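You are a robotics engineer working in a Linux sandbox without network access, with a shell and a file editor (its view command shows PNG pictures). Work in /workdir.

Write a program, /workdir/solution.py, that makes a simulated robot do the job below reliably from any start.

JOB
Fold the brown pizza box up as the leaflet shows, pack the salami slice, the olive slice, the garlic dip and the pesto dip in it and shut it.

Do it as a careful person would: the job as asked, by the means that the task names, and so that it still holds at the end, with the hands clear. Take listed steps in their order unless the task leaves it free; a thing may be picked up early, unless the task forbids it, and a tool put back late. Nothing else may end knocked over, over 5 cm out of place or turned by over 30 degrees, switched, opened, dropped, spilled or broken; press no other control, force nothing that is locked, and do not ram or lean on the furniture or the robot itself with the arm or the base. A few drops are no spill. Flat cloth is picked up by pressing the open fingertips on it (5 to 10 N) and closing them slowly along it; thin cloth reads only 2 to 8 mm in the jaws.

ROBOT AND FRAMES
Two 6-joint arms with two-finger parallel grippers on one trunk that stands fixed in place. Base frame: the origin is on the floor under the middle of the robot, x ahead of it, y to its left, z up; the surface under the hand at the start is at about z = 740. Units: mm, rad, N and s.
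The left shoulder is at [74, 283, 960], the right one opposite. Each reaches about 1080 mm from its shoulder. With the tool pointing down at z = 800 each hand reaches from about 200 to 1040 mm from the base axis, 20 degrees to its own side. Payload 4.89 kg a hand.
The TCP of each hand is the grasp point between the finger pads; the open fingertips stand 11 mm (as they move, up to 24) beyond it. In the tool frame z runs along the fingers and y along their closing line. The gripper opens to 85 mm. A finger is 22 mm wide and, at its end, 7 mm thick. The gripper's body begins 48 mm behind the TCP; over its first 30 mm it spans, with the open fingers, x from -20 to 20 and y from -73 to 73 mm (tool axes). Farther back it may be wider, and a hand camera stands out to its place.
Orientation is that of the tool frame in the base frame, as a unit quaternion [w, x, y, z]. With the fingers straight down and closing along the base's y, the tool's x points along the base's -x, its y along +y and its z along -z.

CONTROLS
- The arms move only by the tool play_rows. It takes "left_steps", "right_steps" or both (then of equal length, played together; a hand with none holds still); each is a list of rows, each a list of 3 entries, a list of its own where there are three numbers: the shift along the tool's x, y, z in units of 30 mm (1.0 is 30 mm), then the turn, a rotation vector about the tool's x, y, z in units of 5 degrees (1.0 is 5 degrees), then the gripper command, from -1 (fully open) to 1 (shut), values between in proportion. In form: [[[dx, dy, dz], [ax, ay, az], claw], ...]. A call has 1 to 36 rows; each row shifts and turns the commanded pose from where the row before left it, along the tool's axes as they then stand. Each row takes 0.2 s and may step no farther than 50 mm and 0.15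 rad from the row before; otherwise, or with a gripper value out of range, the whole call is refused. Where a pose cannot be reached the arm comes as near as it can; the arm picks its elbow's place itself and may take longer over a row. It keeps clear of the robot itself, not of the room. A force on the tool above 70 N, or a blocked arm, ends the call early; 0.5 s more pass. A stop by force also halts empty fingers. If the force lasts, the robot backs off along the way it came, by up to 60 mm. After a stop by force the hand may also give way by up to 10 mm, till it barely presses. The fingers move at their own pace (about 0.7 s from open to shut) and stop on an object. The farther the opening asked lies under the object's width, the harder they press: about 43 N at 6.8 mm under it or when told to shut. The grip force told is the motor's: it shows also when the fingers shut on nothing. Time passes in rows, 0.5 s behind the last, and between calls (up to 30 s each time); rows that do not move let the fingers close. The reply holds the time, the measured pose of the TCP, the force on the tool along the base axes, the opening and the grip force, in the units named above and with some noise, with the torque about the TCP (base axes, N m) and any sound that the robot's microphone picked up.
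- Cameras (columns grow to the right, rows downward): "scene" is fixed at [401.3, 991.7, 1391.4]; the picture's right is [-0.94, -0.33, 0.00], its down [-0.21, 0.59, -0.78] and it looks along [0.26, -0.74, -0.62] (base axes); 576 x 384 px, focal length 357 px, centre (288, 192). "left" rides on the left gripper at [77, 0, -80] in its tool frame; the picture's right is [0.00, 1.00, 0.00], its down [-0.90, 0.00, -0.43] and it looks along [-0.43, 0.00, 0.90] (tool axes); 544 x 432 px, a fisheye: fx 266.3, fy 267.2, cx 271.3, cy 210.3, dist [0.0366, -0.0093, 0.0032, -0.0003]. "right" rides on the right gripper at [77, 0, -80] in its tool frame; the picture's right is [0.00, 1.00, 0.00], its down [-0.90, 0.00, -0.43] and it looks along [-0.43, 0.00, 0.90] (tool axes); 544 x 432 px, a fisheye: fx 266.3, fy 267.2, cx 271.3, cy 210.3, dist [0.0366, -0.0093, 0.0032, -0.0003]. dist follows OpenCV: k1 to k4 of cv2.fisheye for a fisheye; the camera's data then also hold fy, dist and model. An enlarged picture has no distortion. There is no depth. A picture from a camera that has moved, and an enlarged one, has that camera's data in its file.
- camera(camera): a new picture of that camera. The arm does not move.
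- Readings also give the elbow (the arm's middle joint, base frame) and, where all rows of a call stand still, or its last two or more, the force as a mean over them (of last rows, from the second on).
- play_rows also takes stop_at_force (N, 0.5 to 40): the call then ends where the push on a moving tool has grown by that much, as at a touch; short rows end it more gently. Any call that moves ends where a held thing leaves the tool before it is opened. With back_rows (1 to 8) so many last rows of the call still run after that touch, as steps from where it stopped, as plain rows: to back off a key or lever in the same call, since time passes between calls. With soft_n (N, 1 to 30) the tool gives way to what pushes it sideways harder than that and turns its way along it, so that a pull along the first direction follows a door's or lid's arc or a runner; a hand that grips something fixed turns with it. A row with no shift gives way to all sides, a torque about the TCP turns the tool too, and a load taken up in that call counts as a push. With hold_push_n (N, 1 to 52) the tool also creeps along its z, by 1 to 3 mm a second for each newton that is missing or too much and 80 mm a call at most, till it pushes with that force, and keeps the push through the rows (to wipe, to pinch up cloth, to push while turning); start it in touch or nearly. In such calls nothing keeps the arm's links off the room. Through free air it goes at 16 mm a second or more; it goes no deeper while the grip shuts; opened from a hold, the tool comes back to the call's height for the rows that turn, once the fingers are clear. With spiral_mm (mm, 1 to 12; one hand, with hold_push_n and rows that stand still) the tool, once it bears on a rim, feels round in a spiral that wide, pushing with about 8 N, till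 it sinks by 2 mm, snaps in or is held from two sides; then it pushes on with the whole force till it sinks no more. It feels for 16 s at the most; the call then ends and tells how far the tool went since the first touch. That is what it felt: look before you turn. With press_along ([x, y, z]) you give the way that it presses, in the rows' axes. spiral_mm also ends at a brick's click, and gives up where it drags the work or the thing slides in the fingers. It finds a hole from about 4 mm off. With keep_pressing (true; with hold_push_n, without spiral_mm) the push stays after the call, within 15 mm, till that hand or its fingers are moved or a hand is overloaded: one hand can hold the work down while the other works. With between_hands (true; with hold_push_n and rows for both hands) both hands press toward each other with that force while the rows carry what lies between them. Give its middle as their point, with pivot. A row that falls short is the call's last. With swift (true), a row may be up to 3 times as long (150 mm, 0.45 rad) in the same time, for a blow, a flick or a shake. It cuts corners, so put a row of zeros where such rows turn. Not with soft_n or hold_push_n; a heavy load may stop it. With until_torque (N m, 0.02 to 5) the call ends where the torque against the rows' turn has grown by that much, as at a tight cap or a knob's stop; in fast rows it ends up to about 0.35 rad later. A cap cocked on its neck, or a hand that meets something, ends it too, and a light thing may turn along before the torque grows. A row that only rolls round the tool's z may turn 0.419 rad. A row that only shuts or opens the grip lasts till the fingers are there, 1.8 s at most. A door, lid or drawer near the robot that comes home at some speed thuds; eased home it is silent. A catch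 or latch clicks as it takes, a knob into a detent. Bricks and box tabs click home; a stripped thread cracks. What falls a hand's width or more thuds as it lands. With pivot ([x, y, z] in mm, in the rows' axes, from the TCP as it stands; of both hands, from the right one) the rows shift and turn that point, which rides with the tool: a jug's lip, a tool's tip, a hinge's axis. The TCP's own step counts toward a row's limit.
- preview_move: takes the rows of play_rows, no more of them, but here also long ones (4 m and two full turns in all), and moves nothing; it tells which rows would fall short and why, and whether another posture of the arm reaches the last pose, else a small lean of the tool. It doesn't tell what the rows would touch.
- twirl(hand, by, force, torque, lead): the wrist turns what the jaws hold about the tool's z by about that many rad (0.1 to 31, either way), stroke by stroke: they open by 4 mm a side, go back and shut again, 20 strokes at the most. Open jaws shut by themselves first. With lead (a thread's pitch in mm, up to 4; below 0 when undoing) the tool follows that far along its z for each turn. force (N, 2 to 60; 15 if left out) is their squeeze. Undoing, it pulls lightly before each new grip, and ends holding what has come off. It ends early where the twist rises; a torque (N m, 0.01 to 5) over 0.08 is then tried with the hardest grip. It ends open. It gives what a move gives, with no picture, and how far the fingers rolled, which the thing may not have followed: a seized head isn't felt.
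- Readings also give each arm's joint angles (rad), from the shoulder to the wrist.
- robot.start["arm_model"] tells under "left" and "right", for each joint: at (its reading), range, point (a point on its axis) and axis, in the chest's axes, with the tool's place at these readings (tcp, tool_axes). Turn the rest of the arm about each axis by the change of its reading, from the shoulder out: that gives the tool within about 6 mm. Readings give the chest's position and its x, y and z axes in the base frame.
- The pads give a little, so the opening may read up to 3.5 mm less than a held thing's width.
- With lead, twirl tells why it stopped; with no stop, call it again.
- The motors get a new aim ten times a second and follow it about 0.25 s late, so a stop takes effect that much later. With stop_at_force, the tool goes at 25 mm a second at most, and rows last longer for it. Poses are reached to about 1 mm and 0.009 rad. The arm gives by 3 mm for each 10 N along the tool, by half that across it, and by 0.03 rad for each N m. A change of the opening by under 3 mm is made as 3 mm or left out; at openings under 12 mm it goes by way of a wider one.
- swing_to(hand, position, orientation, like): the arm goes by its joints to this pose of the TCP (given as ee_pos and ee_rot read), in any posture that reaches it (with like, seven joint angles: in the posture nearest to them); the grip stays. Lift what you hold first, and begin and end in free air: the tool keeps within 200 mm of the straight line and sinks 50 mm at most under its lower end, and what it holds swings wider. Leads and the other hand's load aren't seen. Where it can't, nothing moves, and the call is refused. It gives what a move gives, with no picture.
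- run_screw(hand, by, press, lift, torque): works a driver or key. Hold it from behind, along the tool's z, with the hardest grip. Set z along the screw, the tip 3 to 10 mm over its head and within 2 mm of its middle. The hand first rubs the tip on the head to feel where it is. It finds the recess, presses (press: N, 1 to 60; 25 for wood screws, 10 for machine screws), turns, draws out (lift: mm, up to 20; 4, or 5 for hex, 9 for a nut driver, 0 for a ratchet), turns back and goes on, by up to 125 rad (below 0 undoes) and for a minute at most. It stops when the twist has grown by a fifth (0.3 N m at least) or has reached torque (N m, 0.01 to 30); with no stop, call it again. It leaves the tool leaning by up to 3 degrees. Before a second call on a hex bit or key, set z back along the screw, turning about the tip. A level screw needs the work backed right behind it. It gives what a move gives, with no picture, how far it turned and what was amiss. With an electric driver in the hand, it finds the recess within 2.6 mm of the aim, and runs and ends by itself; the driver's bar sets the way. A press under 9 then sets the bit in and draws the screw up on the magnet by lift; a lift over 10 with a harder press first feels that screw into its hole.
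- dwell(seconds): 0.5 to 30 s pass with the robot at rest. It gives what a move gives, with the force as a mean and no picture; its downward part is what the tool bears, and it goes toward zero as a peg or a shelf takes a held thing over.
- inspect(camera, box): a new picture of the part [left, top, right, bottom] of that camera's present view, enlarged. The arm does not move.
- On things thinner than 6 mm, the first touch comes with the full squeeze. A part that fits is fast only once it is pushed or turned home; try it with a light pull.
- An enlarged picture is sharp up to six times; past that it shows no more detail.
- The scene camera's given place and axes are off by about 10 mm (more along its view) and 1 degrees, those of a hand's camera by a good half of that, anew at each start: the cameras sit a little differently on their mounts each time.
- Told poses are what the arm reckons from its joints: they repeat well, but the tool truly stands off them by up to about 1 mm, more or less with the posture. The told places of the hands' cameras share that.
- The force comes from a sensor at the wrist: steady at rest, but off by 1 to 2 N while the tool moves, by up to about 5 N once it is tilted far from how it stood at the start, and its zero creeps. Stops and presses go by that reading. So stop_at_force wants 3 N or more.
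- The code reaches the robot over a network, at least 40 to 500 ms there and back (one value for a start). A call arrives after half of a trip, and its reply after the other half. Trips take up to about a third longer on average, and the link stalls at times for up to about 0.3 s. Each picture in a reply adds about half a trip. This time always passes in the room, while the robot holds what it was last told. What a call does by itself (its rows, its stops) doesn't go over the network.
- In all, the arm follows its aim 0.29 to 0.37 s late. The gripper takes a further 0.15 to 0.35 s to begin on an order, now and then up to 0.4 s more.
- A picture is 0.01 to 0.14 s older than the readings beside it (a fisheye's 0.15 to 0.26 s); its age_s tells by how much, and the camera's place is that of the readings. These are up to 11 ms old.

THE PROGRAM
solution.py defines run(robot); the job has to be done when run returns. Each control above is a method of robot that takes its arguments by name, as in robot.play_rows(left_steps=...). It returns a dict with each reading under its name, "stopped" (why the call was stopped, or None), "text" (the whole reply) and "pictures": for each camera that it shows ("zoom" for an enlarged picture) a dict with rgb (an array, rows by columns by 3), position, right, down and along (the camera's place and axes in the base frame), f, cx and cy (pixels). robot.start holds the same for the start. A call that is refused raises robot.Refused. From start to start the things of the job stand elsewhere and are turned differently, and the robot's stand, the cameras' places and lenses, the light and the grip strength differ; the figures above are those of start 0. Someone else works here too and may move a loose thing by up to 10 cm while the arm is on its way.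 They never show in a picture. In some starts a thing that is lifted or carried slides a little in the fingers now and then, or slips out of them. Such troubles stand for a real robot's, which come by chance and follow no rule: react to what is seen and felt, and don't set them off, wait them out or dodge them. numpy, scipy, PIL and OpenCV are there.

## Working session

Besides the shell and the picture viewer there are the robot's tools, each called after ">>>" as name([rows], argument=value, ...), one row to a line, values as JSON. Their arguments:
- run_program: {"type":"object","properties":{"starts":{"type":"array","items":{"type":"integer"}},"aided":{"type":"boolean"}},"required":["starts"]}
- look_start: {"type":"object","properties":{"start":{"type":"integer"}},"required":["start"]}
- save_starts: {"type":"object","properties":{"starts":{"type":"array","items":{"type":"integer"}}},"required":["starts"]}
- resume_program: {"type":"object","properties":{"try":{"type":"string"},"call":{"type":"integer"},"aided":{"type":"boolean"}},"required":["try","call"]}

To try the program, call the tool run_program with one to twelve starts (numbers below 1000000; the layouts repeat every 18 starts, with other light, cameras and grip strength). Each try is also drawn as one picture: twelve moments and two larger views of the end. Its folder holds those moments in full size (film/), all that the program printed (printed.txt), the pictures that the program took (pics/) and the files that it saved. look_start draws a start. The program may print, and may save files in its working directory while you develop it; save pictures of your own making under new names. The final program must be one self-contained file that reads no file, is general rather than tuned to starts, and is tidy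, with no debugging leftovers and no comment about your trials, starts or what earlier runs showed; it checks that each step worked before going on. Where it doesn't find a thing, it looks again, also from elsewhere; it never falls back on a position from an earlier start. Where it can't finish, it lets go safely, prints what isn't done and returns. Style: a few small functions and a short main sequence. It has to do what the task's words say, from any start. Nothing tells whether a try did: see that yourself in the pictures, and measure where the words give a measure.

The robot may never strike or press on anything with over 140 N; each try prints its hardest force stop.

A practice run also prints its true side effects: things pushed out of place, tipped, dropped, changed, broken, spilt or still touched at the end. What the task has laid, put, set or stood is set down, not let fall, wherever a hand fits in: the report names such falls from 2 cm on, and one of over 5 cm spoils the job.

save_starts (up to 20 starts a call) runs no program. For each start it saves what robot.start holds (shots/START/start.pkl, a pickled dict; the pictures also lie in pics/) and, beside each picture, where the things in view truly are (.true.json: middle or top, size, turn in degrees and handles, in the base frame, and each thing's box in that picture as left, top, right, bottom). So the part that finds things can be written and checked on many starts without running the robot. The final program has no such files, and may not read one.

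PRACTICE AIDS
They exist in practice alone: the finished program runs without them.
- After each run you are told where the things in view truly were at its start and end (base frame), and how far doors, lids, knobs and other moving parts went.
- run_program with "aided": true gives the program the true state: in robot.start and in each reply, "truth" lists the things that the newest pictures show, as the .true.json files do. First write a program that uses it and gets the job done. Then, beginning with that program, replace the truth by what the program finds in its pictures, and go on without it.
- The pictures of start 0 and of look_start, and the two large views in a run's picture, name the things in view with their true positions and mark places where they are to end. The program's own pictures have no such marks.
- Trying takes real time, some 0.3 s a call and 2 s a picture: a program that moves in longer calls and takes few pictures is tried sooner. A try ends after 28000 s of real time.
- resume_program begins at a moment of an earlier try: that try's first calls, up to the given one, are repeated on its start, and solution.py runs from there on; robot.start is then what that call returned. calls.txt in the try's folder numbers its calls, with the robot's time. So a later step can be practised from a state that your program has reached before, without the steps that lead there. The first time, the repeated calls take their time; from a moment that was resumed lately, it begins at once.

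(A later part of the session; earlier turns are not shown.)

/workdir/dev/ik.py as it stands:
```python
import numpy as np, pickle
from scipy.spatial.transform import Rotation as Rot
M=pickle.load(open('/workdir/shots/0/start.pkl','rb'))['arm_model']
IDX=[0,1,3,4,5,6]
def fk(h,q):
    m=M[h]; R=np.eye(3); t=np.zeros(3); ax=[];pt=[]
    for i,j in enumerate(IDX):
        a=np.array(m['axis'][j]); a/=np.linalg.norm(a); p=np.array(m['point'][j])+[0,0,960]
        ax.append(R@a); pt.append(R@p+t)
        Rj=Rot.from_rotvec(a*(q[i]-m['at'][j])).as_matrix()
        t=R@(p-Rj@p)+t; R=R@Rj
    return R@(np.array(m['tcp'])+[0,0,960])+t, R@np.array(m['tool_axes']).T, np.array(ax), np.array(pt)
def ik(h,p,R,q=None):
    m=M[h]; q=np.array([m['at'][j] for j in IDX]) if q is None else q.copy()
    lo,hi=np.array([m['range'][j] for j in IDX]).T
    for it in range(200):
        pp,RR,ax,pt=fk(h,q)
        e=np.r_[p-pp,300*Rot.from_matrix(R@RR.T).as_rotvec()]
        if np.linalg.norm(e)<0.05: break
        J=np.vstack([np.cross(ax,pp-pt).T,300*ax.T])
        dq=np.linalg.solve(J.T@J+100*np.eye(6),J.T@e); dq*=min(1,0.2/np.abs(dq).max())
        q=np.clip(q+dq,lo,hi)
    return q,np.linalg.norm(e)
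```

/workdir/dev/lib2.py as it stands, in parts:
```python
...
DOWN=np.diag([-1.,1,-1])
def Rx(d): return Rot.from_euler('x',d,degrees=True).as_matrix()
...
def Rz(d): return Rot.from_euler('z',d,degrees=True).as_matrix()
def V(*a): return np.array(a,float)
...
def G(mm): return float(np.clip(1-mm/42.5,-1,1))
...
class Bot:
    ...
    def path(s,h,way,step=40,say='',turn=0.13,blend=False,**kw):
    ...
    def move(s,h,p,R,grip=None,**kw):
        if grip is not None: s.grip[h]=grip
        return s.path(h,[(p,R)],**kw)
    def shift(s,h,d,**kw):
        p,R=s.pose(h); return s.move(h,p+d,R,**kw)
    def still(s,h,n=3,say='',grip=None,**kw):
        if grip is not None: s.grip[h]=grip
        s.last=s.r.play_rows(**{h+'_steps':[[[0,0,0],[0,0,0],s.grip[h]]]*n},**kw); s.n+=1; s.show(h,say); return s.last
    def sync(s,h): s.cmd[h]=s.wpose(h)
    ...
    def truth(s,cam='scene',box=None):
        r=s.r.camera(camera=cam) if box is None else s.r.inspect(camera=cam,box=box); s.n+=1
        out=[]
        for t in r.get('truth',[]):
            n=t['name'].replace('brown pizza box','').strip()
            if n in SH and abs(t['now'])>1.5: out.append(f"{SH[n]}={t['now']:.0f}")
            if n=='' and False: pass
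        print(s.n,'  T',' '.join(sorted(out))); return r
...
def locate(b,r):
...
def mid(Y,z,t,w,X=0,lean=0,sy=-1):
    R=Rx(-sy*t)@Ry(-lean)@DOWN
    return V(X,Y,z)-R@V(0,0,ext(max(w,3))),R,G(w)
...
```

>>> resume_program(try="024_start12", call=65, aided=true)

```text
start 12: the program ran to its end; ended at 198 s after 34 calls; force stops 0; side effects: pizza box is still touched; picture: runs/033_start12/film.png
truly, at the start (base frame, mm): brown pizza box middle [814.0, 304.0, 741.0], turned 33.0 degrees; salami slice middle [791.0, -80.0, 760.0], turned -78.0 degrees; brown pizza box inside top [813.0, 306.0, 743.0], turned 33.0 degrees; olive slice middle [871.0, -64.0, 760.0], turned -78.0 degrees; garlic dip middle [946.0, -13.0, 763.0], turned -78.0 degrees; pesto dip middle [999.0, -74.0, 763.0], turned -78.0 degrees; brown pizza box left lid wing middle [593.0, 449.0, 741.0], turned to 0.0 degrees (shut 90.0, open 0.0); bristle head middle [678.0, -325.0, 759.0], turned -90.0 degrees; soap valve middle [748.0, -255.0, 752.0], turned -90.0 degrees; brown pizza box left back ear middle [651.0, 343.0, 741.0], turned to 0.0 degrees (shut 90.0, open 0.0); pump spring middle [778.0, -325.0, 753.0], turned -90.0 degrees; brown pizza box lid middle [685.0, 504.0, 741.0], turned to -0.0 degrees (shut 90.0, open 0.0); brown pizza box back wall middle [748.0, 407.0, 741.0], turned to -0.0 degrees (shut 90.0, open 0.0); pump piston middle [848.0, -280.0, 754.0], turned -90.0 degrees; brown pizza box left side middle [716.0, 241.0, 741.0], turned to 0.0 degrees (shut 90.0, open 0.0); brown pizza box lid flap middle [624.0, 598.0, 741.0], turned to 0.0 degrees (shut 90.0, open 0.0)
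truly, at the end (base frame, mm): brown pizza box middle [764.0, 230.0, 741.0], turned 1.0 degrees; salami slice middle [791.0, -80.0, 760.0], turned -78.0 degrees; brown pizza box inside top [764.0, 232.0, 743.0], turned 1.0 degrees; olive slice middle [871.0, -64.0, 760.0], turned -78.0 degrees; garlic dip middle [946.0, -13.0, 763.0], turned -78.0 degrees; pesto dip middle [999.0, -74.0, 763.0], turned -78.0 degrees; brown pizza box inner wall middle [765.0, 141.0, 768.0], turned to 102.6 degrees (shut 90.0, open 0.0); brown pizza box front wall middle [765.0, 134.0, 767.0], turned to 89.6 degrees (shut 90.0, open 0.0); brown pizza box wall top middle [765.0, 137.0, 792.0], turned to 76.3 degrees (shut 90.0, open 0.0); brown pizza box left front ear middle [702.0, 136.0, 767.0], turned to 89.6 degrees (shut 90.0, open 0.0); brown pizza box back wall middle [762.0, 352.0, 742.0], turned to 0.5 degrees (shut 90.0, open 0.0); brown pizza box left side middle [671.0, 229.0, 767.0], turned to 88.5 degrees (shut 90.0, open 0.0); brown pizza box right side middle [856.0, 231.0, 767.0], turned to 88.5 degrees (shut 90.0, open 0.0); brown pizza box left back ear middle [670.0, 351.0, 766.0], turned to -0.7 degrees (shut 90.0, open 0.0); brown pizza box right back ear middle [855.0, 353.0, 766.0], turned to -1.0 degrees (shut 90.0, open 0.0); brown pizza box lid middle [761.0, 469.0, 742.0], turned to -0.5 degrees (shut 90.0, open 0.0)
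truly, parts that move: brown pizza box left lid wing turns from 90 (shut) to 0 (open) degrees: 0 at the start, 0 to 0 on the way, 0 at the end; brown pizza box left back ear turns from 90 (shut) to 0 (open) degrees: 0 at the start, -0.8 to 0 on the way, -0.7 at the end; brown pizza box lid turns from 90 (shut) to 0 (open) degrees: -0 at the start, -0.5 to -0 on the way, -0.5 at the end; brown pizza box back wall turns from 90 (shut) to 0 (open) degrees: -0 at the start, -0 to 0.5 on the way, 0.5 at the end; brown pizza box left side turns from 90 (shut) to 0 (open) degrees: 0 at the start, 0 to 90.6 on the way, 88.5 at the end; brown pizza box lid flap turns from 90 (shut) to 0 (open) degrees: 0 at the start, 0 to 0 on the way, 0 at the end; brown pizza box right front ear turns from 90 (shut) to 0 (open) degrees: 80.5 at the start, 80.5 to 97.8 on the way, 89.6 at the end; brown pizza box right side turns from 90 (shut) to 0 (open) degrees: 78 at the start, 77 to 90.5 on the way, 88.5 at the end
1   T LFE=86 LS=82 RFE=80 RS=78
   at [762.4 230.  740. ] 0.77
4 touch r (-0.6 -163.9 13.9) d (0.0 0.0 0.0) F (0.6 -0.0 0.9) op 85.2 | (-4.4 -1.9 44.5) TOUCH
5 up r (0.9 -92.7 61.7) d (0.9 -2.7 3.7) F (1.2 -7.7 7.2) op 85.6 | (-3.7 -1.2 44.1) 
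6   T FW=46 IW=8 LFE=86 LS=82 RFE=80 RS=78 WT=30
7 down r (0.8 -105.4 16.1) d (0.8 -4.6 3.7) F (0.2 -12.1 8.2) op 85.6 | (-3.9 -0.0 44.0) 
8   T IW=11 LFE=86 LS=82 RFE=80 RS=78 WT=85
9 90 r (-0.8 -68.3 69.8) d (-0.8 -1.2 1.2) F (1.4 -2.5 1.6) op 85.2 | (-4.6 0.3 44.5) 
10   T FW=85 IW=4 LFE=88 LS=81 RFE=90 RS=77 WT=41
11 tilt r (0.1 -93.3 80.3) d (0.1 -1.7 0.1) F (3.3 -1.5 -0.7) op 85.2 | (-4.8 0.3 44.5) 
12   T FW=82 IW=4 LFE=88 LS=81 RFE=87 RS=77 WT=41
13 roll r (-0.4 -109.5 67.8) d (-0.4 -0.6 0.9) F (1.2 -0.5 1.6) op 45.1 | (-4.4 0.5 44.0) 
14   T FW=84 IW=4 LFE=88 LS=81 RFE=89 RS=77 WT=41
15 roll r (-0.5 -102.9 68.1) d (-0.5 -0.6 2.7) F (2.4 -0.3 4.9) op 37.2 | (-4.1 0.3 43.8) 
16   T FW=84 IW=11 LFE=90 LS=82 RFE=96 RS=80 WT=60
17 roll r (-0.2 -98.2 68.3) d (0.0 0.0 0.0) F (1.0 -0.4 3.3) op 30.8 | (-4.7 -0.1 44.7) stopped in row 7 (right hand): the held thing left the tool; the commanded pose is now the measured one
18 roll r (-0.2 -96.8 66.4) d (-0.2 -0.8 2.2) F (-0.9 -2.6 7.1) op 31.2 | (-3.9 0.1 43.8) 
19   T FW=91 IW=11 LFE=95 LS=88 RFE=98 RS=88 WT=80
20 roll r (0.2 -85.7 65.2) d (0.2 1.5 5.2) F (0.7 0.7 11.2) op 27.1 | (-4.4 0.1 43.6) 
21   T FW=91 IW=18 LFE=93 LS=91 RFE=92 RS=90 WT=99
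22 roll r (-0.3 -85.1 52.3) d (0.0 0.0 0.0) F (1.8 2.1 2.1) op 24.8 | (-4.5 -0.3 44.2) stopped in row 4 (right hand): the held thing left the tool; the commanded pose is now the measured one
23 roll r (-0.2 -85.7 51.9) d (-0.2 1.3 1.6) F (1.5 4.5 3.7) op 24.4 | (-4.4 -0.2 44.0) 
24   T FW=90 IW=48 LFE=90 LS=90 RFE=90 RS=90 WT=98
25 roll r (0.4 -86.6 40.1) d (0.4 0.9 2.7) F (1.5 3.6 5.6) op 24.4 | (-4.1 -0.0 44.2) 
26   T FW=90 IW=59 LFE=90 LS=90 RFE=90 RS=90 WT=98
27 pinch r (0.4 -89.3 41.1) d (0.4 3.2 -0.6) F (2.2 9.9 -0.9) op 18.4 | (-4.3 -0.6 44.5) 
28   T FW=89 IW=83 LFE=90 LS=90 RFE=90 RS=90 WT=83
29 pinch r (0.5 -92.6 41.9) d (0.5 0.4 0.3) F (1.7 3.8 1.6) op 10.3 | (-4.2 -0.3 44.4) 
30   T FW=90 IW=108 LFE=90 LS=88 RFE=90 RS=88 WT=70
31 down r (0.5 -92.7 41.9) d (0.5 0.3 6.3) F (0.4 2.5 12.3) op 10.3 | (-3.6 -0.4 43.5) 
32   T FW=90 IW=109 LFE=90 LS=88 RFE=90 RS=88 WT=70
33 open r (-0.0 -93.1 35.3) d (-0.0 -0.1 -0.4) F (0.4 0.4 0.5) op 40.4 | (-4.3 -0.8 43.9) 
34   T FW=90 IW=103 LFE=90 LS=88 RFE=90 RS=88 WT=76
CHECK 34
```

```bash
cd /workdir
cat > dev/exp.py <<'E'
def run(robot):
    b=Bot(robot); b.grip['left']=G(50); locate(b,b.truth('right')); h='right'
    print([k for k in b.last])
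    b.path(h,[mid(-93,75,0,40)]); 
    R=Rx(5)@Rz(-90)@DOWN
    b.move(h,V(0,-93,75+24),R,grip=1); b.move(h,V(0,-92,60+24),R)
    b.shift(h,[0,0,-15],stop_at_force=4,say='touch'); b.truth('left')
    for f in (15,30,45):
        b.still(h,n=6,hold_push_n=f,say=f'press {f}'); print([l for l in b.last['text'].split('\n') if 'sound' in l or 'click' in l]); b.truth('left')
    b.sync(h); b.shift(h,[0,0,40]); b.truth('left')
    print('CHECK',b.n)
E
cat dev/lib2.py dev/exp.py > solution.py; grep -i -c click runs/033_start12/calls.txt
```

```text
0
```

>>> resume_program(try="033_start12", call=99, aided=true)

```text
start 12: the program ran to its end; ended at 212 s after 14 calls; force stops 0; side effects: pizza box is still touched; picture: runs/034_start12/film.png
truly, at the start (base frame, mm): brown pizza box middle [814.0, 304.0, 741.0], turned 33.0 degrees; salami slice middle [791.0, -80.0, 760.0], turned -78.0 degrees; brown pizza box inside top [813.0, 306.0, 743.0], turned 33.0 degrees; olive slice middle [871.0, -64.0, 760.0], turned -78.0 degrees; garlic dip middle [946.0, -13.0, 763.0], turned -78.0 degrees; pesto dip middle [999.0, -74.0, 763.0], turned -78.0 degrees; brown pizza box left lid wing middle [593.0, 449.0, 741.0], turned to 0.0 degrees (shut 90.0, open 0.0); bristle head middle [678.0, -325.0, 759.0], turned -90.0 degrees; soap valve middle [748.0, -255.0, 752.0], turned -90.0 degrees; brown pizza box left back ear middle [651.0, 343.0, 741.0], turned to 0.0 degrees (shut 90.0, open 0.0); pump spring middle [778.0, -325.0, 753.0], turned -90.0 degrees; brown pizza box lid middle [685.0, 504.0, 741.0], turned to -0.0 degrees (shut 90.0, open 0.0); brown pizza box back wall middle [748.0, 407.0, 741.0], turned to -0.0 degrees (shut 90.0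, open 0.0); pump piston middle [848.0, -280.0, 754.0], turned -90.0 degrees; brown pizza box left side middle [716.0, 241.0, 741.0], turned to 0.0 degrees (shut 90.0, open 0.0); brown pizza box lid flap middle [624.0, 598.0, 741.0], turned to 0.0 degrees (shut 90.0, open 0.0)
truly, at the end (base frame, mm): brown pizza box middle [764.0, 230.0, 741.0], turned 1.0 degrees; salami slice middle [791.0, -80.0, 760.0], turned -78.0 degrees; brown pizza box inside top [764.0, 232.0, 743.0], turned 1.0 degrees; olive slice middle [871.0, -64.0, 760.0], turned -78.0 degrees; garlic dip middle [946.0, -13.0, 763.0], turned -78.0 degrees; pesto dip middle [999.0, -74.0, 763.0], turned -78.0 degrees; brown pizza box wall top middle [765.0, 137.0, 792.0], turned to 89.0 degrees (shut 90.0, open 0.0); brown pizza box inner wall middle [765.0, 141.0, 767.0], turned to 90.2 degrees (shut 90.0, open 0.0); brown pizza box front wall middle [765.0, 134.0, 767.0], turned to 89.4 degrees (shut 90.0, open 0.0); brown pizza box back wall middle [763.0, 352.0, 742.0], turned to 0.5 degrees (shut 90.0, open 0.0); brown pizza box left side middle [672.0, 229.0, 767.0], turned to 89.2 degrees (shut 90.0, open 0.0); brown pizza box right side middle [856.0, 231.0, 767.0], turned to 89.2 degrees (shut 90.0, open 0.0); brown pizza box left back ear middle [671.0, 351.0, 766.0], turned to -0.7 degrees (shut 90.0, open 0.0); brown pizza box right back ear middle [855.0, 353.0, 766.0], turned to -1.0 degrees (shut 90.0, open 0.0); brown pizza box lid middle [761.0, 469.0, 742.0], turned to -0.5 degrees (shut 90.0, open 0.0); brown pizza box left lid wing middle [655.0, 471.0, 742.0], turned to 0.2 degrees (shut 90.0, open 0.0)
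truly, parts that move: brown pizza box left lid wing turns from 90 (shut) to 0 (open) degrees: 0 at the start, 0 to 0.2 on the way, 0.2 at the end; brown pizza box left back ear turns from 90 (shut) to 0 (open) degrees: 0 at the start, -0.8 to 0 on the way, -0.7 at the end; brown pizza box lid turns from 90 (shut) to 0 (open) degrees: -0 at the start, -0.5 to -0 on the way, -0.5 at the end; brown pizza box back wall turns from 90 (shut) to 0 (open) degrees: -0 at the start, -0 to 0.5 on the way, 0.5 at the end; brown pizza box left side turns from 90 (shut) to 0 (open) degrees: 0 at the start, 0 to 90.6 on the way, 89.2 at the end; brown pizza box lid flap turns from 90 (shut) to 0 (open) degrees: 0 at the start, 0 to 0 on the way, 0 at the end; brown pizza box right front ear turns from 90 (shut) to 0 (open) degrees: 80.5 at the start, 80.5 to 97.8 on the way, 89.6 at the end; brown pizza box right side turns from 90 (shut) to 0 (open) degrees: 78 at the start, 77 to 90.5 on the way, 89.2 at the end
1   T FW=90 IW=103 LFE=90 LS=88 RFE=90 RS=88 WT=76
   at [763.8 230.4 740. ] 0.61
['stopped', 'text', 'time', 'left_ee_pos', 'left_ee_rot', 'left_contact_force', 'left_still pressing with', 'left_torque', 'left_opening', 'left_grasp_force', 'left_joint angles', 'left_elbow', 'right_ee_pos', 'right_ee_rot', 'right_contact_force', 'right_torque', 'right_opening', 'right_grasp_force', 'right_joint angles', 'right_elbow', 'chest position', 'chest axes', 'taken', 'truth', 'pictures', 'arm_model']
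5 touch r (0.6 -92.4 77.8) d (0.0 0.0 0.0) F (0.8 0.4 0.6) op 0.0 | (-4.4 -0.7 44.2) TOUCH
6   T FW=90 IW=98 LFE=90 LS=89 RFE=90 RS=89 WT=81
7 press 15 r (0.5 -91.2 77.2) d (-0.1 1.2 -0.6) F (-0.4 -0.9 15.7) op 0.0 | (-3.8 -0.6 43.2) 
[]
8   T FW=90 IW=98 LFE=91 LS=89 RFE=91 RS=89 WT=82
9 press 30 r (0.5 -91.0 76.8) d (-0.1 1.4 -1.0) F (-5.9 -4.1 29.0) op 0.0 | (-3.1 -1.5 44.2) 
[]
10   T FW=91 IW=94 LFE=91 LS=89 RFE=91 RS=89 WT=85
11 press 45 r (0.7 -90.9 76.6) d (0.1 1.5 -1.2) F (-9.1 -8.9 44.6) op 0.0 | (-3.2 -1.4 43.1) 
[]
12   T FW=91 IW=90 LFE=91 LS=89 RFE=91 RS=89 WT=89
14   T FW=89 IW=90 LFE=90 LS=89 RFE=90 RS=89 WT=89
CHECK 14
```

```bash
cd /workdir
cat > dev/r4.py <<'E'
import sys; sys.path.insert(0,'dev')
from ik import *; from lib2 import *
for c in [(763,230,0),(755,140,0),(655,289,0)]:
  o=V(c[0],c[1],740);B=Rz(c[2])
  for Y in (170,200):
    out=[]
    for lean,az in ((35,0),(45,0),(55,0),(35,-25),(45,-25),(45,-45)):
        R=Rz(az)@Rx(lean)@Rz(-90)@DOWN
        p=V(0,Y,3)-R@V(0,0,22); q,e=ik('right',o+B@p,B@R); out.append((lean,az,round(e),round(float(q[2]),2)))
    print(c,Y,out)
E
python3 dev/r4.py; ls pics | head
```

```text
(763, 230, 0) 170 [(35, 0, 320, 0.03), (45, 0, 210, 0.03), (55, 0, 245, 0.03), (35, -25, 224, 0.03), (45, -25, 136, 0.06), (45, -45, 49, 0.03)]
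(763, 230, 0) 200 [(35, 0, 395, 0.03), (45, 0, 305, 0.03), (55, 0, 330, 0.03), (35, -25, 324, 0.03), (45, -25, 116, 0.03), (45, -45, 203, 0.03)]
(755, 140, 0) 170 [(35, 0, 0, 0.4), (45, 0, 0, 0.56), (55, 0, 0, 0.61), (35, -25, 0, 0.67), (45, -25, 0, 0.8), (45, -45, 0, 0.84)]
(755, 140, 0) 200 [(35, 0, 65, 0.03), (45, 0, 0, 0.34), (55, 0, 0, 0.41), (35, -25, 0, 0.49), (45, -25, 0, 0.66), (45, -45, 4, 0.69)]
(655, 289, 0) 170 [(35, 0, 221, 0.03), (45, 0, 136, 0.03), (55, 0, 9, 0.03), (35, -25, 63, 0.03), (45, -25, 0, 0.4), (45, -45, 43, 0.36)]
(655, 289, 0) 200 [(35, 0, 283, 0.03), (45, 0, 153, 0.03), (55, 0, 192, 0.03), (35, -25, 156, 0.03), (45, -25, 21, 0.03), (45, -45, 103, 0.03)]
```

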